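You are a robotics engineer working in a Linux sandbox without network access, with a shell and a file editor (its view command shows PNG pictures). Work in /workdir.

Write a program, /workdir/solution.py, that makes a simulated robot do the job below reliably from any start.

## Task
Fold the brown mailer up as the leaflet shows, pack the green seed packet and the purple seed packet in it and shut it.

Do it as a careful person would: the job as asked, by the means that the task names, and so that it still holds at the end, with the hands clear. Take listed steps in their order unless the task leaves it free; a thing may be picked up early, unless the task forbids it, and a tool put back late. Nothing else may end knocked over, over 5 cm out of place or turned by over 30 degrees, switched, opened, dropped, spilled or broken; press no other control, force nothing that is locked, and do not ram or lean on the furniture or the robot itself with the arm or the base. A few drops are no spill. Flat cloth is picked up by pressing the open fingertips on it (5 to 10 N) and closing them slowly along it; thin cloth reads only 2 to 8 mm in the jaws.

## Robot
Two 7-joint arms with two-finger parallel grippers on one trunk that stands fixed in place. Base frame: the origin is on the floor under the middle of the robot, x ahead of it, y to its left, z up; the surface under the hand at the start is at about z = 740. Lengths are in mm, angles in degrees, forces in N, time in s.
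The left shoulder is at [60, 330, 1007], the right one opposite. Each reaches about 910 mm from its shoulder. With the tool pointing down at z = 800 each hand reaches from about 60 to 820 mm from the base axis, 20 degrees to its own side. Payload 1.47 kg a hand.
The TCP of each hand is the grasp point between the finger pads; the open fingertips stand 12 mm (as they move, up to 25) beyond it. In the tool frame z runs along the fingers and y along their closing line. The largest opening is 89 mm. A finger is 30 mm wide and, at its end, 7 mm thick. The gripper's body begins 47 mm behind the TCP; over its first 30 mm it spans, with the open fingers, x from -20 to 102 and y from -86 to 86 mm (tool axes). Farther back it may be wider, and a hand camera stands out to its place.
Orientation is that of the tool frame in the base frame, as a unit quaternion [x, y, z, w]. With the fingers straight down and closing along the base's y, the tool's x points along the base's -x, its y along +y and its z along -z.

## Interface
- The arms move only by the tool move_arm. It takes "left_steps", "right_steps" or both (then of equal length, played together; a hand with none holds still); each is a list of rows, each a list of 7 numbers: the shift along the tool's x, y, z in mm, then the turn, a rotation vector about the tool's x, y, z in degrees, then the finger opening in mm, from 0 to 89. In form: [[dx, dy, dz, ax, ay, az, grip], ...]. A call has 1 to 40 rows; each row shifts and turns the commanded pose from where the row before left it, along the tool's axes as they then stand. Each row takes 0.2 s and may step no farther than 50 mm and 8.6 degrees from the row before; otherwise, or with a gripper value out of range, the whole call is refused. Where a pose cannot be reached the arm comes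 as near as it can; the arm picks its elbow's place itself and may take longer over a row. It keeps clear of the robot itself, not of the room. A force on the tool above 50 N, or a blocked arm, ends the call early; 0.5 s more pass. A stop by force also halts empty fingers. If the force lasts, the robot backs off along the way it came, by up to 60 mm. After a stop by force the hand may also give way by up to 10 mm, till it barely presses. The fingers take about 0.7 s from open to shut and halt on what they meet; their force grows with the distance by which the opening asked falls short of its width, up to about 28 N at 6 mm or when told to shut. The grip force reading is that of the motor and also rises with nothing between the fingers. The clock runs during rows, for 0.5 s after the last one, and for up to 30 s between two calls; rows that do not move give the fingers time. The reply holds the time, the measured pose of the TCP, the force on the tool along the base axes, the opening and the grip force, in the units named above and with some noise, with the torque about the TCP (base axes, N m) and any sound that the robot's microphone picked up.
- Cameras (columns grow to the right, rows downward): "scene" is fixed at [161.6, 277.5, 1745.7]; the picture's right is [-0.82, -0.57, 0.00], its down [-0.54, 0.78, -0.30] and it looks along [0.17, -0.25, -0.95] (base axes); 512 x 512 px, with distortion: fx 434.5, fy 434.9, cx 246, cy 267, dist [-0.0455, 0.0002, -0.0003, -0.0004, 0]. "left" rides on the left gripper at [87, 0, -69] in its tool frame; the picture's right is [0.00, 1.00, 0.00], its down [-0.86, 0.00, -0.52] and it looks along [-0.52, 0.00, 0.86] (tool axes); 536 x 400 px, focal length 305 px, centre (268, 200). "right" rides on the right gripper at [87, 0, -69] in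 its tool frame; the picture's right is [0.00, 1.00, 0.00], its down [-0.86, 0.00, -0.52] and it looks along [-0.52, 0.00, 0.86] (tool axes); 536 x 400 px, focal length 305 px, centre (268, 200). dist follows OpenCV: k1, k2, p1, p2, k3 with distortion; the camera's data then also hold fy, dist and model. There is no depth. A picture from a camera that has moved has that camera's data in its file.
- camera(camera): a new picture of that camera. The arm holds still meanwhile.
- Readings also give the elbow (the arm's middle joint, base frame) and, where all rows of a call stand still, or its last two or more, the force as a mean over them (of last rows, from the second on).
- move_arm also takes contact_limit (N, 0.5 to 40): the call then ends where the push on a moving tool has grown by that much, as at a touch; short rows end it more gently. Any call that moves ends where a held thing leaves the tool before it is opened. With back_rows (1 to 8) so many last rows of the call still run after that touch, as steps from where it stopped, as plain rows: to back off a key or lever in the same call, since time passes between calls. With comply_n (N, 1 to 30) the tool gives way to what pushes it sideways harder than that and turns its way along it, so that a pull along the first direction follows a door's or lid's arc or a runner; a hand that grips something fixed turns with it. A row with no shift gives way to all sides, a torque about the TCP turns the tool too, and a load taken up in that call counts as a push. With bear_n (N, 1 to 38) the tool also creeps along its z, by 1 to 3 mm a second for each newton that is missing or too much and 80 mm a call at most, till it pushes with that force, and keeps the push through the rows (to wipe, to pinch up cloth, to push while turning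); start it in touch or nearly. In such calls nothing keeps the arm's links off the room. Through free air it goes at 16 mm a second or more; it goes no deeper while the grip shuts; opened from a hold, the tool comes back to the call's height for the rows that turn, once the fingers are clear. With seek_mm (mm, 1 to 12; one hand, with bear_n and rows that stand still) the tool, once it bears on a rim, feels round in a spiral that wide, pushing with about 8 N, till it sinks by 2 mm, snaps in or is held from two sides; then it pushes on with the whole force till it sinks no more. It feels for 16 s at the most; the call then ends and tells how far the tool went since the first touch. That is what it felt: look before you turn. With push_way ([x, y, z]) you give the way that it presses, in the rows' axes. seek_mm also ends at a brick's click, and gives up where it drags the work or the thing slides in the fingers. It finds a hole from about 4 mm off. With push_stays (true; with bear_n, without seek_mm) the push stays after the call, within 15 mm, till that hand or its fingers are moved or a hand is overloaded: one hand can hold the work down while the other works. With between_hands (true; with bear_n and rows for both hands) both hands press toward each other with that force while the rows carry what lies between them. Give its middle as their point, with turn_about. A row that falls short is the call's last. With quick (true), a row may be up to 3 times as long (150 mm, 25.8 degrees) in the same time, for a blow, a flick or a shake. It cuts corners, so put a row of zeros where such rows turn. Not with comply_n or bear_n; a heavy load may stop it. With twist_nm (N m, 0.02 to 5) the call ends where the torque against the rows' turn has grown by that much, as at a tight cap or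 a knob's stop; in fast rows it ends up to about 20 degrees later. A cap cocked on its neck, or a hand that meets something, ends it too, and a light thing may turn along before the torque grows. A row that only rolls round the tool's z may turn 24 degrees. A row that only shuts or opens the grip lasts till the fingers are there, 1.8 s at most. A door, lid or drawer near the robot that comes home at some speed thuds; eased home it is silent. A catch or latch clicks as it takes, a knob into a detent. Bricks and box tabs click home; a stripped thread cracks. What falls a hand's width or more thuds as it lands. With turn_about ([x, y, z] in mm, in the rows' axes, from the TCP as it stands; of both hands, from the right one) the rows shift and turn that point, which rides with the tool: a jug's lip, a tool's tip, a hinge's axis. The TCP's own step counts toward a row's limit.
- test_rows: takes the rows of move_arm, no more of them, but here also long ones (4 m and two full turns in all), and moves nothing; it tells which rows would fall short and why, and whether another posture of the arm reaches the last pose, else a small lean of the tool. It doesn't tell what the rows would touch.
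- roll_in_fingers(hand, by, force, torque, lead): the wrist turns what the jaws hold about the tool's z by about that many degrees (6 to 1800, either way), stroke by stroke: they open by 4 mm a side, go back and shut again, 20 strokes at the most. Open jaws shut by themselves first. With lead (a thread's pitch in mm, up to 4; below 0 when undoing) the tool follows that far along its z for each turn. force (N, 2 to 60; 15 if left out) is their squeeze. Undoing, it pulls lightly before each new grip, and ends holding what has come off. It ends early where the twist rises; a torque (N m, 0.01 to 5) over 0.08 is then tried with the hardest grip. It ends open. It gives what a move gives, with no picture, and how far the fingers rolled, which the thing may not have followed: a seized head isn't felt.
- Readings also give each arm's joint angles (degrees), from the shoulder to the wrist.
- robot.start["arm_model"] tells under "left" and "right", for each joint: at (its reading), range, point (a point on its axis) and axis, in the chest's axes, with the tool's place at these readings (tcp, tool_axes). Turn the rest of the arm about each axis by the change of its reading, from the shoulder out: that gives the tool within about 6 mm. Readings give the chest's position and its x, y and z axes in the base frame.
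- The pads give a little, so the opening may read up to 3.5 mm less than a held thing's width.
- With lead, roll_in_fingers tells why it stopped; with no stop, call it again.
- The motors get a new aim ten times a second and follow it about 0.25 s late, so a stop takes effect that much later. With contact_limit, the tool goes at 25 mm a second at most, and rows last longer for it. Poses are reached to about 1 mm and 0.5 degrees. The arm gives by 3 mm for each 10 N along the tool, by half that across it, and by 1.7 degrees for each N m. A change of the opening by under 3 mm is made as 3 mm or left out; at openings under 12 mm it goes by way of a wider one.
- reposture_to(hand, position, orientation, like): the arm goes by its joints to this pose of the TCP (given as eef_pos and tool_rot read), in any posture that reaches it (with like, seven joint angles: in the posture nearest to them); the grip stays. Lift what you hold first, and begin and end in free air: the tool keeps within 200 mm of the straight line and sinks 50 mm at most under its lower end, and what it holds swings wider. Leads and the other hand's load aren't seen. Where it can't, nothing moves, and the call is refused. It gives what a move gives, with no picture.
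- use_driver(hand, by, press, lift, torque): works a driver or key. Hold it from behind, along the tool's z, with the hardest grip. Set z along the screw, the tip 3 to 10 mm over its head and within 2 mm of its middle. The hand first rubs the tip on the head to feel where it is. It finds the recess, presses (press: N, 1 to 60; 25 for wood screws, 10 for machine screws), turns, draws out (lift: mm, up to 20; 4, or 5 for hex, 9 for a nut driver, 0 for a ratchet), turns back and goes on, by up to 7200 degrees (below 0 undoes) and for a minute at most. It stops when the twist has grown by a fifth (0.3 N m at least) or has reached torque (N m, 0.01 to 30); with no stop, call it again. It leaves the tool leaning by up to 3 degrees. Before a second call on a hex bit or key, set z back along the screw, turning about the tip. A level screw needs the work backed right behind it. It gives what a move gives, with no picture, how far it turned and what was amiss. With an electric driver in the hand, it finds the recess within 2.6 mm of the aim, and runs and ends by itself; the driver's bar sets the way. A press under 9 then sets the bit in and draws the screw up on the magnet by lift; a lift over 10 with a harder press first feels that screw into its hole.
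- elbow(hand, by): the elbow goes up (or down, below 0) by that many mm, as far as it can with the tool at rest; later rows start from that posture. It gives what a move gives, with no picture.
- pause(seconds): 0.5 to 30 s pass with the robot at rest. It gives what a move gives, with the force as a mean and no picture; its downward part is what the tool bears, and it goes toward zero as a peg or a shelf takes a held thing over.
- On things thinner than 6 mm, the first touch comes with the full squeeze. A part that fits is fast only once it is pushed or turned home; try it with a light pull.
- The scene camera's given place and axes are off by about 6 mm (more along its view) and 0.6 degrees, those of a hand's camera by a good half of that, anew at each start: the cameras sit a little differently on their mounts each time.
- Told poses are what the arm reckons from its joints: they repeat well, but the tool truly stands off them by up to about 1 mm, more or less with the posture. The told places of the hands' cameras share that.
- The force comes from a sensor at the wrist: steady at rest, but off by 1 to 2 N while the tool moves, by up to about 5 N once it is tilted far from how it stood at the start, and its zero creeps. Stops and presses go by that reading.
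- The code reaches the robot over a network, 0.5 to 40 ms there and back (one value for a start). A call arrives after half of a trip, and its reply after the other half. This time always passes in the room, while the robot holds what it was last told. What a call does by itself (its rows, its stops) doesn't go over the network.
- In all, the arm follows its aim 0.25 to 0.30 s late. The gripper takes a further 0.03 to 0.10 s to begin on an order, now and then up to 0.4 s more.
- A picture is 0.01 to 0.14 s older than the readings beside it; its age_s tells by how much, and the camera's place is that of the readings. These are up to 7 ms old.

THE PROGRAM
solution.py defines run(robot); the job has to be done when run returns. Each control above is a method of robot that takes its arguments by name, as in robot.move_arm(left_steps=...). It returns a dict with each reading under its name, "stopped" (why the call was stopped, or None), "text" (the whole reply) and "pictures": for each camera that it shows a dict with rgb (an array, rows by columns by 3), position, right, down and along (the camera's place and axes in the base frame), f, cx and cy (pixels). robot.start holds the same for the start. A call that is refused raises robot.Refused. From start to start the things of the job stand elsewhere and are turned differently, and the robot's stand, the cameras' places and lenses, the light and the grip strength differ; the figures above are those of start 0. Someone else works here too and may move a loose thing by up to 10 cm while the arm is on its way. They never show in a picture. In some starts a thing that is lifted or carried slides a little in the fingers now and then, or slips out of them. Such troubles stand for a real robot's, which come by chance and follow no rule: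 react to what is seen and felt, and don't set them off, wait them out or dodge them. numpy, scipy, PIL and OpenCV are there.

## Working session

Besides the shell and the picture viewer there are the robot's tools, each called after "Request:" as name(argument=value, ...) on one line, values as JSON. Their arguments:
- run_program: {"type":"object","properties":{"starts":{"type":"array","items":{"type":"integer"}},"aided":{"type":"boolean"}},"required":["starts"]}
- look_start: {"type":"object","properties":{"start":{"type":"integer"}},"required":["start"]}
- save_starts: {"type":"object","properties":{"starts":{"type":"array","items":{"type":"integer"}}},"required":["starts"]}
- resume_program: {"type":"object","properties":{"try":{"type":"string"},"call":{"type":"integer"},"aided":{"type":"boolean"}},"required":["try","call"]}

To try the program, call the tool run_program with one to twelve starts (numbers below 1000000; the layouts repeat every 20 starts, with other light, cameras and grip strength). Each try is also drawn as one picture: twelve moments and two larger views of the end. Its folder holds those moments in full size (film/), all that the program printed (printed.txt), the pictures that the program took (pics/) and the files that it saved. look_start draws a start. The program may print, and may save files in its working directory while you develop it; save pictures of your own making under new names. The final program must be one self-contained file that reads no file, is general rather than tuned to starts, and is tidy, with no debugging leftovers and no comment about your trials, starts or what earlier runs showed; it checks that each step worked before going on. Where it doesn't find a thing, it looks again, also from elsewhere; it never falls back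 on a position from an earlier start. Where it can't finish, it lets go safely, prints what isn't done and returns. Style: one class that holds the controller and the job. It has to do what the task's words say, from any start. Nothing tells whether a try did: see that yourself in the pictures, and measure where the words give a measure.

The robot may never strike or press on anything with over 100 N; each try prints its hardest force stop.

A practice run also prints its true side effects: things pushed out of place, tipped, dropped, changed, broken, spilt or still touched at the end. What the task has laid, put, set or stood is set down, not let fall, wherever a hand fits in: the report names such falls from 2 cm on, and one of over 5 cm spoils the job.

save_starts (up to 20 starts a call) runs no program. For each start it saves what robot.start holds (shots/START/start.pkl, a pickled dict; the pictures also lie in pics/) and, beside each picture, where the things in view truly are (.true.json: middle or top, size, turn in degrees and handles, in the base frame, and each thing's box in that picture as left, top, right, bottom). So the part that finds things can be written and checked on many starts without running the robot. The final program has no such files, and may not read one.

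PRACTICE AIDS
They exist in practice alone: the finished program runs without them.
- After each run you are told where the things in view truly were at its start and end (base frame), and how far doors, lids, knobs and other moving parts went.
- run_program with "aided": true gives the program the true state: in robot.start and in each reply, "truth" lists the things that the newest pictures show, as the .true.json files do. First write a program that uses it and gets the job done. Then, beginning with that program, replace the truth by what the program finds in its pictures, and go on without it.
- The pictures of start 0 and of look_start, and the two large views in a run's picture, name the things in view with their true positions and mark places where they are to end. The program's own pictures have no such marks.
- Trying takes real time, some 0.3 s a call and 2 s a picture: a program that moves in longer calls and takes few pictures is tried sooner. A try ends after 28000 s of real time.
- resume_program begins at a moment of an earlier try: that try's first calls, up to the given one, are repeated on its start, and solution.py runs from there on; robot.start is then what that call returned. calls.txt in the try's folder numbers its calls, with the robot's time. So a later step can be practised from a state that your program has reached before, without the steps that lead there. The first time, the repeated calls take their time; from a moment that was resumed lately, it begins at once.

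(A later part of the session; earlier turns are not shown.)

Request:
run_program(starts=[300,322,343,364,385,406,427,449,471,492], aided=false)

```text
start 300: the program ran to its end; ended at 1091 s after 663 calls; force stops 0; side effects: none; picture: runs/087_start300/film.png
truly, at the start (base frame, mm): brown mailer middle [304.0, 152.0, 741.0], turned -91.0 degrees; seed packet middle [263.0, -120.0, 749.0], turned 107.0 degrees; brown mailer inside top [308.0, 152.0, 743.0], turned -91.0 degrees; seed packet middle [455.0, -80.0, 749.0], turned -162.0 degrees; drive brush middle [436.0, -173.0, 769.0], turned -90.0 degrees; short brush middle [420.0, -241.0, 769.0], turned -90.0 degrees; roller rest middle [420.0, -206.0, 747.0], turned -90.0 degrees; brown mailer left back ear middle [384.0, 247.0, 741.0], turned to 0.0 degrees (shut 90.0, open 0.0); brown mailer right inner wall middle [301.0, -23.0, 741.0], turned to -0.0 degrees (shut 90.0, open 0.0); brown mailer left outer wall middle [306.0, 261.0, 741.0], turned to -0.0 degrees (shut 90.0, open 0.0); brown mailer left lid wing middle [463.0, 239.0, 741.0], turned to 0.0 degrees (shut 90.0, open 0.0); brown mailer left wall top middle [307.0, 295.0, 741.0], turned to -0.0 degrees (shut 90.0, open 0.0); brown mailer left inner wall middle [307.0, 328.0, 741.0], turned to -0.0 degrees (shut 90.0, open 0.0); brown mailer back wall middle [384.0, 151.0, 741.0], turned to -0.0 degrees (shut 90.0, open 0.0); brusher frame middle [457.0, -393.0, 791.0], turned -90.0 degrees; brown mailer right wall top middle [302.0, 10.0, 741.0], turned to -0.0 degrees (shut 90.0, open 0.0)
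truly, at the end (base frame, mm): brown mailer middle [432.0, 98.0, 741.0], turned -81.0 degrees; seed packet middle [434.0, 96.0, 752.0], turned -81.0 degrees; brown mailer inside top [436.0, 99.0, 743.0], turned -81.0 degrees; seed packet middle [432.0, 98.0, 770.0], turned -81.0 degrees; splash guard middle [316.0, -490.0, 790.0], turned -90.0 degrees; divider middle [395.0, 511.0, 789.0], turned 0.0 degrees; bearing keeper middle [309.0, -356.0, 758.0], turned 0.0 degrees; bearing keeper middle [257.0, -356.0, 758.0], turned 0.0 degrees; brusher frame middle [457.0, -393.0, 791.0], turned -90.0 degrees; fittings board middle [285.0, -468.0, 752.0], turned -90.0 degrees; short slat middle [395.0, 545.0, 770.0], turned 0.0 degrees; short slat middle [395.0, 579.0, 770.0], turned 0.0 degrees; short brush middle [420.0, -241.0, 769.0], turned -90.0 degrees; short slat middle [395.0, 613.0, 770.0], turned 0.0 degrees; short slat holder middle [395.0, 579.0, 750.0], turned -90.0 degrees; brown mailer left wall top middle [421.0, 173.0, 802.0], turned to 92.6 degrees (shut 90.0, open 0.0)
truly, parts that move: brown mailer left back ear turns from 90 (shut) to 0 (open) degrees: 0 at the start, -26.6 to 160.4 on the way, 90 at the end; brown mailer right inner wall turns from 90 (shut) to 0 (open) degrees: -0 at the start, -0 to 110.9 on the way, 86.7 at the end; brown mailer left outer wall turns from 90 (shut) to 0 (open) degrees: -0 at the start, -0.2 to 90.5 on the way, 89.6 at the end; brown mailer left lid wing turns from 90 (shut) to 0 (open) degrees: 0 at the start, -0.1 to 162.6 on the way, 94.9 at the end; brown mailer left wall top turns from 90 (shut) to 0 (open) degrees: -0 at the start, -0.7 to 99.5 on the way, 92.6 at the end; brown mailer left inner wall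 turns from 90 (shut) to 0 (open) degrees: -0 at the start, -0 to 109.3 on the way, 86.8 at the end; brown mailer back wall turns from 90 (shut) to 0 (open) degrees: -0 at the start, -0 to 147.4 on the way, 91.2 at the end; brown mailer right wall top turns from 90 (shut) to 0 (open) degrees: -0 at the start, -0 to 99.5 on the way, 92.6 at the end
The mailer is packed and shut.

start 322: the program ran to its end; ended at 1255 s after 781 calls; force stops 1, the hardest at 50 N; side effects: none; picture: runs/087_start322/film.png
truly, at the start (base frame, mm): brown mailer middle [457.0, 101.0, 741.0], turned -64.0 degrees; seed packet middle [386.0, -119.0, 749.0], turned -129.0 degrees; brown mailer inside top [460.0, 102.0, 743.0], turned -64.0 degrees; seed packet middle [605.0, -161.0, 749.0], turned 127.0 degrees; drive brush middle [536.0, -273.0, 769.0], turned -90.0 degrees; short brush middle [520.0, -341.0, 769.0], turned -90.0 degrees; roller rest middle [520.0, -306.0, 747.0], turned -90.0 degrees; brown mailer left back ear middle [485.0, 221.0, 741.0], turned to 0.0 degrees (shut 90.0, open 0.0); brown mailer left outer wall middle [409.0, 199.0, 741.0], turned to -0.0 degrees (shut 90.0, open 0.0); brown mailer left wall top middle [395.0, 229.0, 741.0], turned to -0.0 degrees (shut 90.0, open 0.0); brown mailer left inner wall middle [380.0, 259.0, 741.0], turned to -0.0 degrees (shut 90.0, open 0.0); divider middle [495.0, 411.0, 789.0], turned 0.0 degrees; brown mailer left lid wing middle [560.0, 249.0, 741.0], turned to 0.0 degrees (shut 90.0, open 0.0); brown mailer back wall middle [528.0, 135.0, 741.0], turned to -0.0 degrees (shut 90.0, open 0.0); brown mailer left front ear middle [345.0, 154.0, 741.0], turned to -0.0 degrees (shut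 90.0, open 0.0); brown mailer lid middle [598.0, 169.0, 741.0], turned to -0.0 degrees (shut 90.0, open 0.0)
truly, at the end (base frame, mm): brown mailer middle [491.0, 26.0, 741.0], turned -80.0 degrees; seed packet middle [494.0, 27.0, 752.0], turned 99.0 degrees; brown mailer inside top [495.0, 27.0, 743.0], turned -80.0 degrees; seed packet middle [492.0, 24.0, 770.0], turned -81.0 degrees; bearing keeper middle [357.0, -456.0, 758.0], turned 0.0 degrees; bearing keeper middle [409.0, -456.0, 758.0], turned 0.0 degrees; divider middle [495.0, 411.0, 789.0], turned 0.0 degrees; splash guard middle [416.0, -590.0, 790.0], turned -90.0 degrees; short slat middle [495.0, 445.0, 770.0], turned 0.0 degrees; short slat middle [495.0, 479.0, 770.0], turned 0.0 degrees; short slat middle [495.0, 513.0, 770.0], turned 0.0 degrees; fittings board middle [385.0, -568.0, 752.0], turned -90.0 degrees; short slat middle [495.0, 547.0, 770.0], turned 0.0 degrees; short brush middle [520.0, -341.0, 769.0], turned -90.0 degrees; short slat holder middle [495.0, 479.0, 750.0], turned -90.0 degrees; brusher frame middle [557.0, -493.0, 791.0], turned -90.0 degrees
truly, parts that move: brown mailer left back ear turns from 90 (shut) to 0 (open) degrees: 0 at the start, -24.4 to 160.1 on the way, 89.6 at the end; brown mailer left outer wall turns from 90 (shut) to 0 (open) degrees: -0 at the start, -9.2 to 90.5 on the way, 89.6 at the end; brown mailer left wall top turns from 90 (shut) to 0 (open) degrees: -0 at the start, -0 to 99.5 on the way, 93.2 at the end; brown mailer left inner wall turns from 90 (shut) to 0 (open) degrees: -0 at the start, -0.1 to 110.7 on the way, 86.1 at the end; brown mailer left lid wing turns from 90 (shut) to 0 (open) degrees: 0 at the start, 0 to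 164.2 on the way, 95.7 at the end; brown mailer back wall turns from 90 (shut) to 0 (open) degrees: -0 at the start, -0 to 146.7 on the way, 91.1 at the end; brown mailer left front ear turns from 90 (shut) to 0 (open) degrees: -0 at the start, -42.8 to 162.7 on the way, 89.7 at the end; brown mailer lid turns from 90 (shut) to 0 (open) degrees: -0 at the start, -85.8 to 91.5 on the way, 91.5 at the end
fold the front wall up: stopped in row 1 (left hand): the force on the tool passed its limit at 50 N (the readings are from after the stop); the commanded pose is now the measured one
The mailer is packed and shut.

start 343: the program ran to its end; ended at 1224 s after 766 calls; force stops 0; side effects: none; picture: runs/087_start343/film.png
truly, at the start (base frame, mm): brown mailer middle [352.0, 25.0, 741.0], turned -54.0 degrees; seed packet middle [311.0, -290.0, 749.0], turned 109.0 degrees; brown mailer inside top [355.0, 28.0, 743.0], turned -54.0 degrees; seed packet middle [497.0, -255.0, 749.0], turned 69.0 degrees; drive brush middle [436.0, -373.0, 769.0], turned -90.0 degrees; short brush middle [420.0, -441.0, 769.0], turned -90.0 degrees; mailer leaflet middle [712.0, 50.0, 873.0], turned -90.0 degrees; roller rest middle [420.0, -406.0, 747.0], turned -90.0 degrees; brown mailer right lid wing middle [532.0, 46.0, 741.0], turned to 0.0 degrees (shut 90.0, open 0.0); brown mailer lid middle [479.0, 118.0, 741.0], turned to -0.0 degrees (shut 90.0, open 0.0); brown mailer tuck flap middle [539.0, 162.0, 741.0], turned to -0.0 degrees (shut 90.0, open 0.0); brown mailer back wall middle [417.0, 72.0, 741.0], turned to -0.0 degrees (shut 90.0, open 0.0); brown mailer right back ear middle [472.0, -7.0, 741.0], turned to 0.0 degrees (shut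 90.0, open 0.0); brown mailer left lid wing middle [427.0, 190.0, 741.0], turned to 0.0 degrees (shut 90.0, open 0.0); brown mailer left back ear middle [359.0, 149.0, 741.0], turned to 0.0 degrees (shut 90.0, open 0.0); brown mailer right outer wall middle [416.0, -63.0, 741.0], turned to -0.0 degrees (shut 90.0, open 0.0)
truly, at the end (base frame, mm): brown mailer middle [466.0, -35.0, 741.0], turned -100.0 degrees; corner post middle [315.0, 526.0, 801.0], turned -180.0 degrees; short slat middle [395.0, 413.0, 770.0], turned 0.0 degrees; short slat middle [395.0, 447.0, 770.0], turned 0.0 degrees; divider middle [395.0, 311.0, 789.0], turned 0.0 degrees; short slat middle [395.0, 379.0, 770.0], turned 0.0 degrees; short brush middle [420.0, -441.0, 769.0], turned -90.0 degrees; short slat middle [395.0, 345.0, 770.0], turned 0.0 degrees; drive brush middle [436.0, -373.0, 769.0], turned -90.0 degrees; short slat holder middle [395.0, 379.0, 750.0], turned -90.0 degrees; roller rest middle [420.0, -406.0, 747.0], turned -90.0 degrees; bearing keeper middle [309.0, -556.0, 758.0], turned 0.0 degrees; bearing keeper middle [257.0, -556.0, 758.0], turned 0.0 degrees; brusher frame middle [457.0, -593.0, 791.0], turned -90.0 degrees; post holder middle [287.0, 607.0, 749.0], turned -90.0 degrees; splash guard middle [316.0, -690.0, 790.0], turned -90.0 degrees
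truly, parts that move: brown mailer right lid wing turns from 90 (shut) to 0 (open) degrees: 0 at the start, 0 to 161.1 on the way, 94 at the end; brown mailer lid turns from 90 (shut) to 0 (open) degrees: -0 at the start, -85.5 to 91.5 on the way, 91.5 at the end; brown mailer tuck flap turns from 90 (shut) to 0 (open) degrees: -0 at the start, -0.6 to 116 on the way, 88.1 at the end; brown mailer back wall turns from 90 (shut) to 0 (open) degrees: -0 at the start, -0 to 145.6 on the way, 91.1 at the end; brown mailer right back ear turns from 90 (shut) to 0 (open) degrees: 0 at the start, -21.6 to 157.9 on the way, 89.8 at the end; brown mailer left lid wing turns from 90 (shut) to 0 (open) degrees: 0 at the start, -0.2 to 168.1 on the way, 97.3 at the end; brown mailer left back ear turns from 90 (shut) to 0 (open) degrees: 0 at the start, -21.6 to 158.2 on the way, 89.4 at the end; brown mailer right outer wall turns from 90 (shut) to 0 (open) degrees: -0 at the start, -0.1 to 90.6 on the way, 89.6 at the end
The mailer is packed and shut.

start 364: the program ran to its end; ended at 1083 s after 668 calls; force stops 0; side effects: none; picture: runs/087_start364/film.png
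truly, at the start (base frame, mm): brown mailer middle [373.0, 126.0, 741.0], turned -78.0 degrees; seed packet middle [265.0, -90.0, 749.0], turned -85.0 degrees; brown mailer inside top [376.0, 127.0, 743.0], turned -78.0 degrees; seed packet middle [440.0, -169.0, 749.0], turned 63.0 degrees; divider middle [395.0, 411.0, 789.0], turned 0.0 degrees; drive brush middle [436.0, -273.0, 769.0], turned -90.0 degrees; brown mailer left back ear middle [429.0, 237.0, 741.0], turned to 0.0 degrees (shut 90.0, open 0.0); brown mailer left lid wing middle [508.0, 246.0, 741.0], turned to 0.0 degrees (shut 90.0, open 0.0); brown mailer left outer wall middle [350.0, 233.0, 741.0], turned to -0.0 degrees (shut 90.0, open 0.0); brown mailer left wall top middle [343.0, 266.0, 741.0], turned to -0.0 degrees (shut 90.0, open 0.0); brown mailer left inner wall middle [336.0, 298.0, 741.0], turned to -0.0 degrees (shut 90.0, open 0.0); short slat middle [395.0, 445.0, 770.0], turned 0.0 degrees; brown mailer back wall middle [450.0, 143.0, 741.0], turned to -0.0 degrees (shut 90.0, open 0.0); short brush middle [420.0, -341.0, 769.0], turned -90.0 degrees; brown mailer lid middle [527.0, 159.0, 741.0], turned to -0.0 degrees (shut 90.0, open 0.0); brown mailer right inner wall middle [409.0, -46.0, 741.0], turned to -0.0 degrees (shut 90.0, open 0.0)
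truly, at the end (base frame, mm): brown mailer middle [478.0, 40.0, 741.0], turned -81.0 degrees; seed packet middle [478.0, 42.0, 752.0], turned 99.0 degrees; brown mailer inside top [482.0, 40.0, 743.0], turned -81.0 degrees; seed packet middle [484.0, 39.0, 770.0], turned 100.0 degrees; divider middle [395.0, 411.0, 789.0], turned 0.0 degrees; short slat middle [395.0, 445.0, 770.0], turned 0.0 degrees; bearing keeper middle [309.0, -456.0, 758.0], turned 0.0 degrees; short slat middle [395.0, 479.0, 770.0], turned 0.0 degrees; bearing keeper middle [257.0, -456.0, 758.0], turned 0.0 degrees; short slat middle [395.0, 513.0, 770.0], turned 0.0 degrees; short brush middle [420.0, -341.0, 769.0], turned -90.0 degrees; splash guard middle [316.0, -590.0, 790.0], turned -90.0 degrees; short slat middle [395.0, 547.0, 770.0], turned 0.0 degrees; brusher frame middle [457.0, -493.0, 791.0], turned -90.0 degrees; short slat holder middle [395.0, 479.0, 750.0], turned -90.0 degrees; drive brush middle [436.0, -273.0, 769.0], turned -90.0 degrees
truly, parts that move: brown mailer left back ear turns from 90 (shut) to 0 (open) degrees: 0 at the start, -18.3 to 158 on the way, 89.8 at the end; brown mailer left lid wing turns from 90 (shut) to 0 (open) degrees: 0 at the start, 0 to 163.1 on the way, 95.1 at the end; brown mailer left outer wall turns from 90 (shut) to 0 (open) degrees: -0 at the start, -0 to 90.5 on the way, 89.6 at the end; brown mailer left wall top turns from 90 (shut) to 0 (open) degrees: -0 at the start, -0 to 99.5 on the way, 93.3 at the end; brown mailer left inner wall turns from 90 (shut) to 0 (open) degrees: -0 at the start, -0 to 110.8 on the way, 86 at the end; brown mailer back wall turns from 90 (shut) to 0 (open) degrees: -0 at the start, -0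 to 144.4 on the way, 91 at the end; brown mailer lid turns from 90 (shut) to 0 (open) degrees: -0 at the start, -86.3 to 91.3 on the way, 91.3 at the end; brown mailer right inner wall turns from 90 (shut) to 0 (open) degrees: -0 at the start, -0 to 111.3 on the way, 87.4 at the end
The mailer is packed and shut.

start 385: the program ran to its end; ended at 1157 s after 730 calls; force stops 0; side effects: none; picture: runs/087_start385/film.png
truly, at the start (base frame, mm): brown mailer middle [425.0, 211.0, 741.0], turned -58.0 degrees; seed packet middle [438.0, -33.0, 749.0], turned -47.0 degrees; brown mailer inside top [429.0, 213.0, 743.0], turned -58.0 degrees; seed packet middle [561.0, -67.0, 749.0], turned 110.0 degrees; drive brush middle [486.0, -173.0, 769.0], turned -90.0 degrees; brown mailer left back ear middle [440.0, 334.0, 741.0], turned to 0.0 degrees (shut 90.0, open 0.0); brown mailer left outer wall middle [367.0, 304.0, 741.0], turned to -0.0 degrees (shut 90.0, open 0.0); brown mailer left wall top middle [350.0, 333.0, 741.0], turned to -0.0 degrees (shut 90.0, open 0.0); divider middle [445.0, 511.0, 789.0], turned 0.0 degrees; brown mailer left inner wall middle [332.0, 360.0, 741.0], turned to -0.0 degrees (shut 90.0, open 0.0); brown mailer left lid wing middle [511.0, 370.0, 741.0], turned to 0.0 degrees (shut 90.0, open 0.0); brown mailer right inner wall middle [518.0, 62.0, 741.0], turned to -0.0 degrees (shut 90.0, open 0.0); short brush middle [470.0, -241.0, 769.0], turned -90.0 degrees; brown mailer back wall middle [493.0, 253.0, 741.0], turned to -0.0 degrees (shut 90.0, open 0.0); roller rest middle [470.0, -206.0, 747.0], turned -90.0 degrees; brown mailer right wall top middle [501.0, 90.0, 741.0], turned to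 -0.0 degrees (shut 90.0, open 0.0)
truly, at the end (base frame, mm): brown mailer middle [434.0, 100.0, 741.0], turned -81.0 degrees; seed packet middle [436.0, 98.0, 752.0], turned 99.0 degrees; brown mailer inside top [438.0, 100.0, 743.0], turned -81.0 degrees; seed packet middle [436.0, 99.0, 770.0], turned -82.0 degrees; splash guard middle [366.0, -490.0, 790.0], turned -90.0 degrees; divider middle [445.0, 511.0, 789.0], turned 0.0 degrees; bearing keeper middle [307.0, -356.0, 758.0], turned 0.0 degrees; bearing keeper middle [359.0, -356.0, 758.0], turned 0.0 degrees; fittings board middle [335.0, -468.0, 752.0], turned -90.0 degrees; short slat middle [445.0, 545.0, 770.0], turned 0.0 degrees; brusher frame middle [507.0, -393.0, 791.0], turned -90.0 degrees; short slat middle [445.0, 579.0, 770.0], turned 0.0 degrees; brown mailer left wall top middle [423.0, 174.0, 802.0], turned to 92.0 degrees (shut 90.0, open 0.0); short brush middle [470.0, -241.0, 769.0], turned -90.0 degrees; short slat holder middle [445.0, 579.0, 750.0], turned -90.0 degrees; brown mailer left outer wall middle [423.0, 177.0, 772.0], turned to 89.6 degrees (shut 90.0, open 0.0)
truly, parts that move: brown mailer left back ear turns from 90 (shut) to 0 (open) degrees: 0 at the start, -25.5 to 163 on the way, 89.4 at the end; brown mailer left outer wall turns from 90 (shut) to 0 (open) degrees: -0 at the start, -0 to 90.5 on the way, 89.6 at the end; brown mailer left wall top turns from 90 (shut) to 0 (open) degrees: -0 at the start, -0 to 99.5 on the way, 92 at the end; brown mailer left inner wall turns from 90 (shut) to 0 (open) degrees: -0 at the start, -0.1 to 108.2 on the way, 87.3 at the end; brown mailer left lid wing turns from 90 (shut) to 0 (open) degrees: 0 at the start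, 0 to 165 on the way, 96.2 at the end; brown mailer right inner wall turns from 90 (shut) to 0 (open) degrees: -0 at the start, -0 to 111.2 on the way, 86.8 at the end; brown mailer back wall turns from 90 (shut) to 0 (open) degrees: -0 at the start, -0 to 147 on the way, 91 at the end; brown mailer right wall top turns from 90 (shut) to 0 (open) degrees: -0 at the start, -0.6 to 99.3 on the way, 92.5 at the end
The mailer is packed and shut.

start 406: the program ran to its end; ended at 1159 s after 709 calls; force stops 0; side effects: none; picture: runs/087_start406/film.png
truly, at the start (base frame, mm): brown mailer middle [354.0, 115.0, 741.0], turned -110.0 degrees; seed packet middle [273.0, -160.0, 749.0], turned -71.0 degrees; brown mailer inside top [358.0, 114.0, 743.0], turned -110.0 degrees; seed packet middle [501.0, -171.0, 749.0], turned -14.0 degrees; brown mailer left back ear middle [461.0, 178.0, 741.0], turned to 0.0 degrees (shut 90.0, open 0.0); brown mailer left outer wall middle [392.0, 217.0, 741.0], turned to -0.0 degrees (shut 90.0, open 0.0); brown mailer left wall top middle [404.0, 249.0, 741.0], turned to -0.0 degrees (shut 90.0, open 0.0); divider middle [395.0, 361.0, 789.0], turned 0.0 degrees; brown mailer left inner wall middle [416.0, 280.0, 741.0], turned to -0.0 degrees (shut 90.0, open 0.0); brown mailer left lid wing middle [533.0, 144.0, 741.0], turned to 0.0 degrees (shut 90.0, open 0.0); brown mailer back wall middle [429.0, 87.0, 741.0], turned to -0.0 degrees (shut 90.0, open 0.0); brown mailer left front ear middle [315.0, 233.0, 741.0], turned to -0.0 degrees (shut 90.0, open 0.0); brown mailer lid middle [502.0, 60.0, 741.0], turned to -0.0 degrees (shut 90.0, open 0.0); short slat middle [395.0, 395.0, 770.0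], turned 0.0 degrees; brown mailer front wall middle [280.0, 143.0, 741.0], turned to 0.0 degrees (shut 90.0, open 0.0); short slat middle [395.0, 429.0, 770.0], turned 0.0 degrees
truly, at the end (base frame, mm): brown mailer middle [522.0, 40.0, 741.0], turned -89.0 degrees; divider middle [395.0, 361.0, 789.0], turned 0.0 degrees; short slat middle [395.0, 429.0, 770.0], turned 0.0 degrees; short slat middle [395.0, 395.0, 770.0], turned 0.0 degrees; corner post middle [315.0, 576.0, 801.0], turned -180.0 degrees; short slat middle [395.0, 463.0, 770.0], turned 0.0 degrees; short brush middle [420.0, -391.0, 769.0], turned -90.0 degrees; short slat middle [395.0, 497.0, 770.0], turned 0.0 degrees; bearing keeper middle [309.0, -506.0, 758.0], turned 0.0 degrees; bearing keeper middle [257.0, -506.0, 758.0], turned 0.0 degrees; drive brush middle [436.0, -323.0, 769.0], turned -90.0 degrees; short slat holder middle [395.0, 429.0, 750.0], turned -90.0 degrees; roller rest middle [420.0, -356.0, 747.0], turned -90.0 degrees; brusher frame middle [457.0, -543.0, 791.0], turned -90.0 degrees; splash guard middle [316.0, -640.0, 790.0], turned -90.0 degrees; fittings board middle [285.0, -618.0, 752.0], turned -90.0 degrees
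truly, parts that move: brown mailer left back ear turns from 90 (shut) to 0 (open) degrees: 0 at the start, -24.1 to 158.5 on the way, 89.4 at the end; brown mailer left outer wall turns from 90 (shut) to 0 (open) degrees: -0 at the start, -0.1 to 90.5 on the way, 89.5 at the end; brown mailer left wall top turns from 90 (shut) to 0 (open) degrees: -0 at the start, -0.6 to 99.4 on the way, 91.9 at the end; brown mailer left inner wall turns from 90 (shut) to 0 (open) degrees: -0 at the start, -0 to 110.9 on the way, 87.4 at the end; brown mailer left lid wing turns from 90 (shut) to 0 (open) degrees: 0 at the start, 0 to 167.5 on the way, 97.3 at the end; brown mailer back wall turns from 90 (shut) to 0 (open) degrees: -0 at the start, -0 to 146.6 on the way, 91 at the end; brown mailer left front ear turns from 90 (shut) to 0 (open) degrees: -0 at the start, -46.1 to 162.4 on the way, 89.4 at the end; brown mailer lid turns from 90 (shut) to 0 (open) degrees: -0 at the start, -84.6 to 91.5 on the way, 91.5 at the end
The mailer is packed and shut.

start 427: the program ran to its end; ended at 1090 s after 648 calls; force stops 0; side effects: none; picture: runs/087_start427/film.png
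truly, at the start (base frame, mm): brown mailer middle [341.0, 143.0, 741.0], turned -88.0 degrees; seed packet middle [246.0, -73.0, 749.0], turned -6.0 degrees; brown mailer inside top [345.0, 143.0, 743.0], turned -88.0 degrees; seed packet middle [463.0, -40.0, 749.0], turned -101.0 degrees; drive brush middle [436.0, -173.0, 769.0], turned -90.0 degrees; short brush middle [420.0, -241.0, 769.0], turned -90.0 degrees; roller rest middle [420.0, -206.0, 747.0], turned -90.0 degrees; brown mailer left back ear middle [416.0, 242.0, 741.0], turned to 0.0 degrees (shut 90.0, open 0.0); brown mailer left lid wing middle [495.0, 238.0, 741.0], turned to 0.0 degrees (shut 90.0, open 0.0); brown mailer left wall top middle [336.0, 286.0, 741.0], turned to -0.0 degrees (shut 90.0, open 0.0); brown mailer left inner wall middle [335.0, 319.0, 741.0], turned to -0.0 degrees (shut 90.0, open 0.0); brown mailer left outer wall middle [337.0, 252.0, 741.0], turned to -0.0 degrees (shut 90.0, open 0.0); brown mailer right inner wall middle [348.0, -32.0, 741.0], turned to -0.0 degrees (shut 90.0, open 0.0); divider middle [395.0, 511.0, 789.0], turned 0.0 degrees; brown mailer back wall middle [421.0, 146.0, 741.0], turned to -0.0 degrees (shut 90.0, open 0.0); brown mailer right wall top middle [347.0, 0.0, 741.0], turned to -0.0 degrees (shut 90.0, open 0.0)
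truly, at the end (base frame, mm): brown mailer middle [433.0, 102.0, 741.0], turned -81.0 degrees; seed packet middle [433.0, 98.0, 752.0], turned 99.0 degrees; brown mailer inside top [437.0, 102.0, 743.0], turned -81.0 degrees; seed packet middle [433.0, 103.0, 770.0], turned 99.0 degrees; splash guard middle [316.0, -490.0, 790.0], turned -90.0 degrees; divider middle [395.0, 511.0, 789.0], turned 0.0 degrees; bearing keeper middle [309.0, -356.0, 758.0], turned 0.0 degrees; bearing keeper middle [257.0, -356.0, 758.0], turned 0.0 degrees; brusher frame middle [457.0, -393.0, 791.0], turned -90.0 degrees; fittings board middle [285.0, -468.0, 752.0], turned -90.0 degrees; short slat middle [395.0, 545.0, 770.0], turned 0.0 degrees; short slat middle [395.0, 579.0, 770.0], turned 0.0 degrees; short brush middle [420.0, -241.0, 769.0], turned -90.0 degrees; short slat middle [395.0, 613.0, 770.0], turned 0.0 degrees; short slat holder middle [395.0, 579.0, 750.0], turned -90.0 degrees; brown mailer left wall top middle [420.0, 176.0, 802.0], turned to 92.8 degrees (shut 90.0, open 0.0)
truly, parts that move: brown mailer left back ear turns from 90 (shut) to 0 (open) degrees: 0 at the start, -25.8 to 162.7 on the way, 90 at the end; brown mailer left lid wing turns from 90 (shut) to 0 (open) degrees: 0 at the start, 0 to 167.3 on the way, 97.7 at the end; brown mailer left wall top turns from 90 (shut) to 0 (open) degrees: -0 at the start, -0.8 to 99.1 on the way, 92.8 at the end; brown mailer left inner wall turns from 90 (shut) to 0 (open) degrees: -0 at the start, -0 to 109.5 on the way, 86.5 at the end; brown mailer left outer wall turns from 90 (shut) to 0 (open) degrees: -0 at the start, -0.4 to 90.5 on the way, 89.6 at the end; brown mailer right inner wall turns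 from 90 (shut) to 0 (open) degrees: -0 at the start, -0 to 112.5 on the way, 87.5 at the end; brown mailer back wall turns from 90 (shut) to 0 (open) degrees: -0 at the start, -0 to 147.1 on the way, 91 at the end; brown mailer right wall top turns from 90 (shut) to 0 (open) degrees: -0 at the start, -0.1 to 99.1 on the way, 91.8 at the end
The mailer is packed and shut.

start 449: the program ran to its end; ended at 746 s after 457 calls; force stops 0; side effects: none; picture: runs/087_start449/film.png
truly, at the start (base frame, mm): brown mailer middle [308.0, 130.0, 741.0], turned -78.0 degrees; seed packet middle [331.0, -199.0, 749.0], turned -78.0 degrees; brown mailer inside top [312.0, 131.0, 743.0], turned -78.0 degrees; seed packet middle [490.0, -77.0, 749.0], turned 168.0 degrees; brown mailer lid middle [463.0, 162.0, 741.0], turned to -0.0 degrees (shut 90.0, open 0.0); brown mailer back wall middle [386.0, 146.0, 741.0], turned to -0.0 degrees (shut 90.0, open 0.0); brown mailer left lid wing middle [444.0, 249.0, 741.0], turned to 0.0 degrees (shut 90.0, open 0.0); drive brush middle [436.0, -273.0, 769.0], turned -90.0 degrees; brown mailer left back ear middle [365.0, 240.0, 741.0], turned to 0.0 degrees (shut 90.0, open 0.0); brown mailer tuck flap middle [535.0, 177.0, 741.0], turned to -0.0 degrees (shut 90.0, open 0.0); brown mailer right lid wing middle [480.0, 75.0, 741.0], turned to 0.0 degrees (shut 90.0, open 0.0); brown mailer right back ear middle [404.0, 52.0, 741.0], turned to 0.0 degrees (shut 90.0, open 0.0); brown mailer right inner wall middle [344.0, -42.0, 741.0], turned to -0.0 degrees (shut 90.0, open 0.0); brown mailer left outer wall middle [286.0, 237.0, 741.0], turned to -0.0 degrees (shut 90.0, open 0.0); brown mailer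 right wall top middle [337.0, -10.0, 741.0], turned to -0.0 degrees (shut 90.0, open 0.0); brown mailer right outer wall middle [330.0, 24.0, 741.0], turned to -0.0 degrees (shut 90.0, open 0.0)
truly, at the end (base frame, mm): brown mailer middle [373.0, 241.0, 747.0], turned -130.0 degrees; seed packet middle [331.0, -199.0, 749.0], turned -78.0 degrees; brown mailer inside top [376.0, 239.0, 749.0], turned -130.0 degrees; seed packet middle [490.0, -77.0, 749.0], turned 168.0 degrees; divider middle [395.0, 418.0, 789.0], turned 0.0 degrees; brown mailer tuck flap middle [404.0, 197.0, 929.0], turned to -0.0 degrees (shut 90.0, open 0.0); short slat middle [395.0, 445.0, 770.0], turned 0.0 degrees; short slat middle [395.0, 479.0, 770.0], turned 0.0 degrees; brown mailer left lid wing middle [464.0, 270.0, 862.0], turned to 0.8 degrees (shut 90.0, open 0.0); short slat middle [395.0, 513.0, 770.0], turned 0.0 degrees; bearing keeper middle [309.0, -456.0, 758.0], turned 0.0 degrees; bearing keeper middle [257.0, -456.0, 758.0], turned 0.0 degrees; short slat middle [395.0, 547.0, 770.0], turned 0.0 degrees; short brush middle [420.0, -341.0, 769.0], turned -90.0 degrees; splash guard middle [316.0, -590.0, 790.0], turned -90.0 degrees; brown mailer left front ear middle [398.0, 313.0, 782.0], turned to 94.5 degrees (shut 90.0, open 0.0)
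truly, parts that move: brown mailer lid turns from 90 (shut) to 0 (open) degrees: -0 at the start, -1 to 10.9 on the way, 0.3 at the end; brown mailer back wall turns from 90 (shut) to 0 (open) degrees: -0 at the start, -0 to 147.6 on the way, 88.8 at the end; brown mailer left lid wing turns from 90 (shut) to 0 (open) degrees: 0 at the start, 0 to 1.2 on the way, 0.8 at the end; brown mailer left back ear turns from 90 (shut) to 0 (open) degrees: 0 at the start, -27.2 to 157.5 on the way, 92.3 at the end; brown mailer tuck flap turns from 90 (shut) to 0 (open) degrees: -0 at the start, -0 to -0 on the way, -0 at the end; brown mailer right lid wing turns from 90 (shut) to 0 (open) degrees: 0 at the start, 0 to 6.6 on the way, 1.2 at the end; brown mailer right back ear turns from 90 (shut) to 0 (open) degrees: 0 at the start, -27.2 to 159.3 on the way, 89.4 at the end; brown mailer right inner wall turns from 90 (shut) to 0 (open) degrees: -0 at the start, -0 to 116.5 on the way, 86.4 at the end
fold the second side: the front wall slipped out of the fingers
fold the second side: the mailer is not seen as it should be
fold the second side: the mailer is not seen as it should be
fold the second side: the mailer is not seen as it should be
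fold the second side: the mailer is not seen as it should be
Not done: fold the second side, pack the green packet, pack the purple packet, fold the first wing, shut the lid

start 471: the program ran to its end; ended at 1158 s after 709 calls; force stops 0; side effects: none; picture: runs/087_start471/film.png
truly, at the start (base frame, mm): brown mailer middle [420.0, 81.0, 741.0], turned -119.0 degrees; seed packet middle [352.0, -237.0, 749.0], turned 80.0 degrees; brown mailer inside top [423.0, 79.0, 743.0], turned -119.0 degrees; seed packet middle [517.0, -215.0, 749.0], turned 7.0 degrees; brown mailer left outer wall middle [473.0, 176.0, 741.0], turned to -0.0 degrees (shut 90.0, open 0.0); brown mailer back wall middle [489.0, 42.0, 741.0], turned to -0.0 degrees (shut 90.0, open 0.0); brown mailer left back ear middle [535.0, 127.0, 741.0], turned to 0.0 degrees (shut 90.0, open 0.0); brown mailer front wall middle [350.0, 119.0, 741.0], turned to 0.0 degrees (shut 90.0, open 0.0); brown mailer left wall top middle [489.0, 206.0, 741.0], turned to -0.0 degrees (shut 90.0, open 0.0); brown mailer left front ear middle [398.0, 203.0, 741.0], turned to -0.0 degrees (shut 90.0, open 0.0); brown mailer left inner wall middle [505.0, 234.0, 741.0], turned to -0.0 degrees (shut 90.0, open 0.0); brown mailer right outer wall middle [367.0, -15.0, 741.0], turned to -0.0 degrees (shut 90.0, open 0.0); brown mailer left lid wing middle [600.0, 82.0, 741.0], turned to 0.0 degrees (shut 90.0, open 0.0); brown mailer lid middle [557.0, 4.0, 741.0], turned to -0.0 degrees (shut 90.0, open 0.0); brown mailer right back ear middle [441.0, -41.0, 741.0], turned to 0.0 degrees (shut 90.0, open 0.0); brown mailer right front ear middle [305.0, 34.0, 741.0], turned to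 -0.0 degrees (shut 90.0, open 0.0)
truly, at the end (base frame, mm): brown mailer middle [552.0, 73.0, 741.0], turned -80.0 degrees; divider middle [445.0, 361.0, 789.0], turned 0.0 degrees; bearing keeper middle [307.0, -506.0, 758.0], turned 0.0 degrees; bearing keeper middle [359.0, -506.0, 758.0], turned 0.0 degrees; short slat middle [445.0, 429.0, 770.0], turned 0.0 degrees; short slat middle [445.0, 395.0, 770.0], turned 0.0 degrees; short brush middle [470.0, -391.0, 769.0], turned -90.0 degrees; short slat holder middle [445.0, 429.0, 750.0], turned -90.0 degrees; drive brush middle [486.0, -323.0, 769.0], turned -90.0 degrees; splash guard middle [366.0, -640.0, 790.0], turned -90.0 degrees; roller rest middle [470.0, -356.0, 747.0], turned -90.0 degrees; brusher frame middle [507.0, -543.0, 791.0], turned -90.0 degrees; fittings board middle [335.0, -618.0, 752.0], turned -90.0 degrees; brown mailer left wall top middle [538.0, 147.0, 802.0], turned to 92.1 degrees (shut 90.0, open 0.0)
truly, parts that move: brown mailer left outer wall turns from 90 (shut) to 0 (open) degrees: -0 at the start, -0 to 90.5 on the way, 89.6 at the end; brown mailer back wall turns from 90 (shut) to 0 (open) degrees: -0 at the start, -0 to 147.1 on the way, 91 at the end; brown mailer left back ear turns from 90 (shut) to 0 (open) degrees: 0 at the start, -25.7 to 161 on the way, 89.4 at the end; brown mailer front wall turns from 90 (shut) to 0 (open) degrees: 0 at the start, 0 to 152.1 on the way, 89.3 at the end; brown mailer left wall top turns from 90 (shut) to 0 (open) degrees: -0 at the start, -0 to 99.5 on the way, 92.1 at the end; brown mailer left front ear turns from 90 (shut) to 0 (open) degrees: -0 at the start, -49.3 to 163.1 on the way, 89.4 at the end; brown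 mailer left inner wall turns from 90 (shut) to 0 (open) degrees: -0 at the start, -0.1 to 113.2 on the way, 87.2 at the end; brown mailer right outer wall turns from 90 (shut) to 0 (open) degrees: -0 at the start, -0.1 to 90.5 on the way, 89.6 at the end
The mailer is packed and shut.

start 492: the program ran to its end; ended at 1270 s after 781 calls; force stops 0; side effects: none; picture: runs/087_start492/film.png
truly, at the start (base frame, mm): brown mailer middle [486.0, 199.0, 741.0], turned -120.0 degrees; seed packet middle [462.0, -54.0, 749.0], turned 60.0 degrees; brown mailer inside top [489.0, 197.0, 743.0], turned -120.0 degrees; seed packet middle [583.0, -117.0, 749.0], turned 165.0 degrees; brown mailer left front ear middle [467.0, 322.0, 741.0], turned to -0.0 degrees (shut 90.0, open 0.0); divider middle [495.0, 461.0, 789.0], turned 0.0 degrees; brown mailer left outer wall middle [541.0, 293.0, 741.0], turned to -0.0 degrees (shut 90.0, open 0.0); brown mailer front wall middle [417.0, 239.0, 741.0], turned to 0.0 degrees (shut 90.0, open 0.0); brown mailer left wall top middle [558.0, 323.0, 741.0], turned to -0.0 degrees (shut 90.0, open 0.0); brown mailer left inner wall middle [574.0, 351.0, 741.0], turned to -0.0 degrees (shut 90.0, open 0.0); brown mailer left back ear middle [601.0, 243.0, 741.0], turned to 0.0 degrees (shut 90.0, open 0.0); short slat middle [495.0, 495.0, 770.0], turned 0.0 degrees; brown mailer back wall middle [554.0, 159.0, 741.0], turned to -0.0 degrees (shut 90.0, open 0.0); brown mailer right front ear middle [370.0, 155.0, 741.0], turned to -0.0 degrees (shut 90.0, open 0.0); brown mailer right outer wall middle [431.0, 105.0, 741.0], turned to -0.0 degrees (shut 90.0, open 0.0); short slat middle [495.0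, 529.0, 770.0], turned 0.0 degrees
truly, at the end (base frame, mm): brown mailer middle [541.0, 86.0, 741.0], turned -79.0 degrees; bearing keeper middle [357.0, -406.0, 758.0], turned 0.0 degrees; splash guard middle [416.0, -540.0, 790.0], turned -90.0 degrees; bearing keeper middle [409.0, -406.0, 758.0], turned 0.0 degrees; fittings board middle [385.0, -518.0, 752.0], turned -90.0 degrees; short brush middle [520.0, -291.0, 769.0], turned -90.0 degrees; brusher frame middle [557.0, -443.0, 791.0], turned -90.0 degrees; drive brush middle [536.0, -223.0, 769.0], turned -90.0 degrees; roller rest middle [520.0, -256.0, 747.0], turned -90.0 degrees; brown mailer left wall top middle [526.0, 160.0, 802.0], turned to 92.1 degrees (shut 90.0, open 0.0); brown mailer left outer wall middle [526.0, 163.0, 772.0], turned to 89.6 degrees (shut 90.0, open 0.0); brown mailer left lid wing middle [530.0, 150.0, 778.0], turned to 95.9 degrees (shut 90.0, open 0.0)
truly, parts that move: brown mailer left front ear turns from 90 (shut) to 0 (open) degrees: -0 at the start, -48.4 to 160 on the way, 89.4 at the end; brown mailer left outer wall turns from 90 (shut) to 0 (open) degrees: -0 at the start, -0 to 90.5 on the way, 89.6 at the end; brown mailer front wall turns from 90 (shut) to 0 (open) degrees: 0 at the start, 0 to 151.9 on the way, 89.3 at the end; brown mailer left wall top turns from 90 (shut) to 0 (open) degrees: -0 at the start, -0 to 99.7 on the way, 92.1 at the end; brown mailer left inner wall turns from 90 (shut) to 0 (open) degrees: -0 at the start, -0.1 to 109.9 on the way, 87.2 at the end; brown mailer left back ear turns from 90 (shut) to 0 (open) degrees: 0 at the start, -26.8 to 156.9 on the way, 89.4 at the end; brown mailer back wall turns from 90 (shut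) to 0 (open) degrees: -0 at the start, -0 to 147.4 on the way, 91.1 at the end; brown mailer right front ear turns from 90 (shut) to 0 (open) degrees: -0 at the start, -48.4 to 158.6 on the way, 89.4 at the end
The mailer is packed and shut.
```

View /workdir/runs/087_start449/film.png

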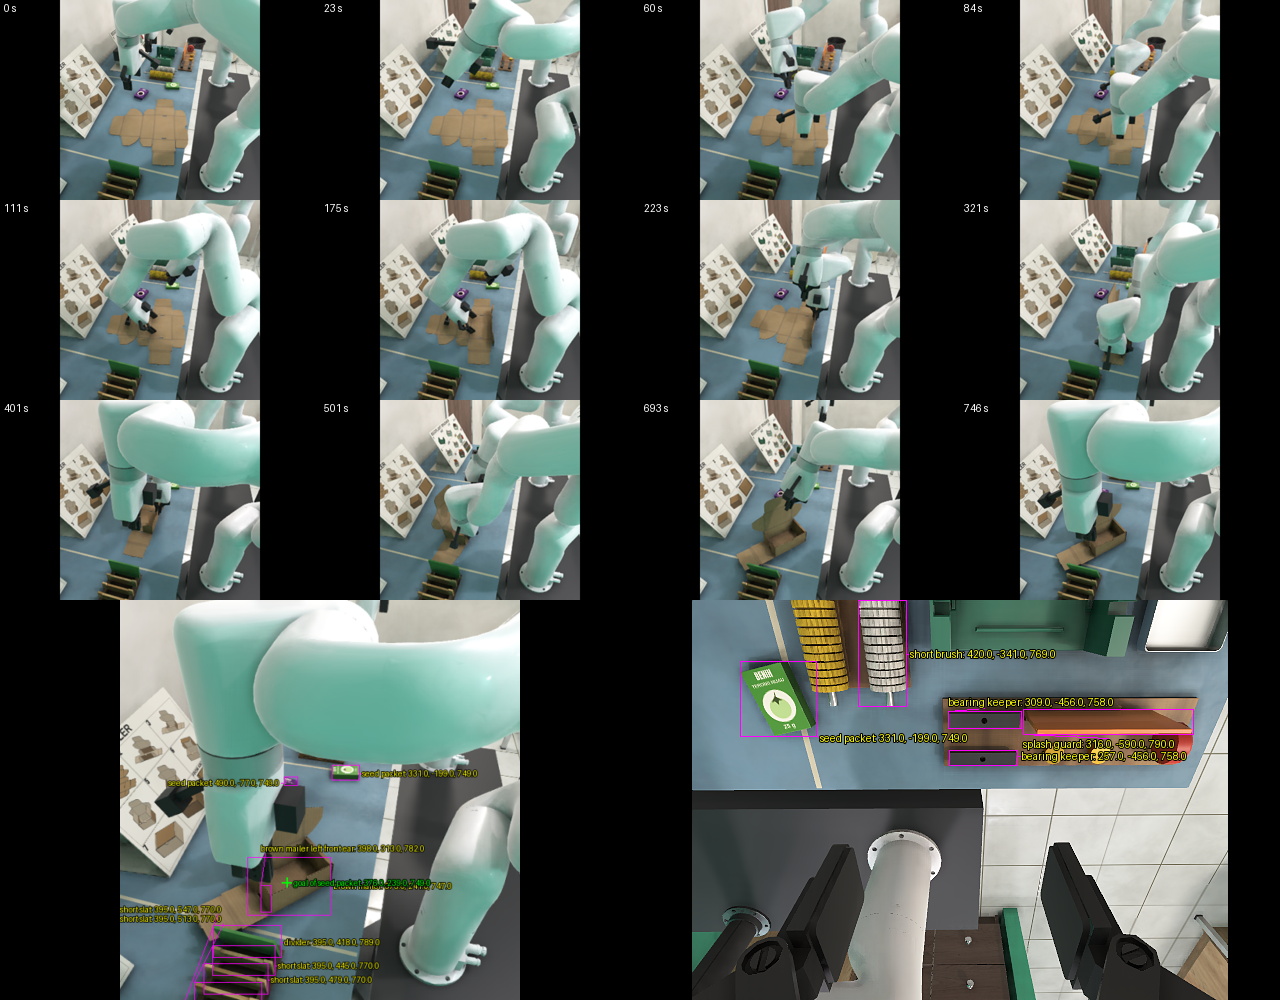

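```bash
cd /workdir; cp solution.py /tmp/sol_087.py; ls runs/087_start449/pics | grep png | tail -22 | tr '\n' ' '; sed -n 340,412p runs/087_start449/calls.txt | cut -c1-200
```

```text
424_right.png 428_right.png 441_left.png 445_left.png 447_left.png 451_left.png 453_left.png 457_left.png 461_left.png 463_left.png 468_left.png 470_left.png 474_left.png 478_left.png 480_left.png 484_left.png 486_left.png 490_left.png 495_left.png 497_left.png 502_left.png 504_left.png 340 584.0 s move_arm
341 584.8 s move_arm
342 585.5 s move_arm
343 587.0 s move_arm
344 588.4 s move_arm
345 589.1 s move_arm
346 589.8 s move_arm
347 590.5 s move_arm
348 591.3 s move_arm
349 592.0 s move_arm
350 592.7 s move_arm
351 593.5 s move_arm
352 594.2 s move_arm
353 594.9 s move_arm
354 595.7 s move_arm
355 596.4 s move_arm
356 597.1 s move_arm
357 597.9 s move_arm
358 599.4 s move_arm
359 600.7 s move_arm
360 600.9 s test_rows
361 609.5 s move_arm
362 610.6 s move_arm
363 612.3 s reposture_to
364 613.3 s pause
365 613.3 s camera
366 613.7 s test_rows
367 616.8 s move_arm
368 618.1 s move_arm
369 618.9 s move_arm
370 619.6 s move_arm
371 620.4 s move_arm
372 621.1 s move_arm
373 621.8 s move_arm
374 622.9 s move_arm
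375 623.1 s test_rows
376 626.2 s move_arm
377 627.2 s pause
378 627.2 s camera
379 635.6 s test_rows
380 643.4 s move_arm
381 644.4 s pause
382 644.4 s camera
383 646.2 s test_rows
384 649.8 s move_arm
385 649.8 s test_rows
386 652.0 s move_arm
387 654.2 s reposture_to
388 654.3 s test_rows
389 657.6 s move_arm
390 657.8 s test_rows
391 661.2 s move_arm
392 663.3 s reposture_to
393 664.3 s pause
394 664.3 s camera
395 665.5 s test_rows
396 668.2 s move_arm
397 669.2 s pause
398 669.2 s camera
399 671.4 s pause
400 671.4 s camera
401 672.9 s test_rows
402 675.6 s move_arm
403 676.6 s pause
404 676.6 s camera
405 678.9 s pause
406 678.9 s camera
407 680.3 s test_rows
408 683.1 s move_arm
409 684.1 s pause
410 684.1 s camera
411 685.2 s test_rows
412 688.1 s move_arm
```

```bash
cd /workdir && ls runs/087_start449/pics | grep png | tr '\n' ' '; grep -n "camera" runs/087_start449/calls.txt | cut -d: -f2 | tr '\n' ';'; python - <<'EOF'
import cv2,numpy as np,glob
fs=sorted(glob.glob('runs/087_start449/pics/*t.png'))
i=[k for k,f in enumerate(fs) if '424_' in f][0]
ims=[cv2.putText(cv2.imread(f),f.split('/')[-1],(5,20),0,.7,(0,255,255),2) for f in fs[i-3:i+3]]
cv2.imwrite('/tmp/m.png',np.vstack([np.hstack(ims[:3]),np.hstack(ims[3:])]))
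EOF
```

```text
000_left.png 000_right.png 000_scene.png 009_right.png 012_right.png 017_left.png 020_left.png 028_left.png 034_left.png 043_right.png 048_right.png 054_left.png 085_left.png 090_left.png 102_right.png 123_right.png 140_right.png 151_left.png 155_right.png 173_left.png 178_left.png 199_left.png 217_right.png 233_right.png 259_left.png 263_left.png 281_left.png 294_left.png 308_right.png 326_right.png 338_right.png 342_right.png 347_right.png 365_right.png 410_right.png 424_right.png 428_right.png 441_left.png 445_left.png 447_left.png 451_left.png 453_left.png 457_left.png 461_left.png 463_left.png 468_left.png 470_left.png 474_left.png 478_left.png 480_left.png 484_left.png 486_left.png 490_left.png 495_left.png 497_left.png 502_left.png 504_left.png 7 12.1 s camera;10 15.0 s camera;14 18.8 s camera;17 21.8 s camera;23 31.6 s camera;28 39.1 s camera;35 49.1 s camera;39 55.0 s camera;44 61.5 s camera;70 95.1 s camera;74 101.2 s camera;84 114.0 s camera;102 136.1 s camera;116 175.4 s camera;126 189.7 s camera;130 196.7 s camera;146 219.2 s camera;150 223.2 s camera;169 255.5 s camera;186 275.2 s camera;200 312.3 s camera;224 346.2 s camera;228 350.1 s camera;244 396.1 s camera;256 412.6 s camera;269 429.6 s camera;285 477.3 s camera;297 497.4 s camera;301 501.3 s camera;305 505.2 s camera;322 546.4 s camera;365 613.3 s camera;378 627.2 s camera;382 644.4 s camera;394 664.3 s camera;398 669.2 s camera;400 671.4 s camera;404 676.6 s camera;406 678.9 s camera;410 684.1 s camera;414 689.1 s camera;416 691.3 s camera;420 696.7 s camera;422 698.9 s camera;426 704.3 s camera;430 709.3 s camera;432 711.6 s camera;436 717.0 s camera;438 719.2 s camera;442 724.6 s camera;446 729.7 s camera;448 732.0 s camera;453 738.9 s camera;455 741.3 s camera;
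```

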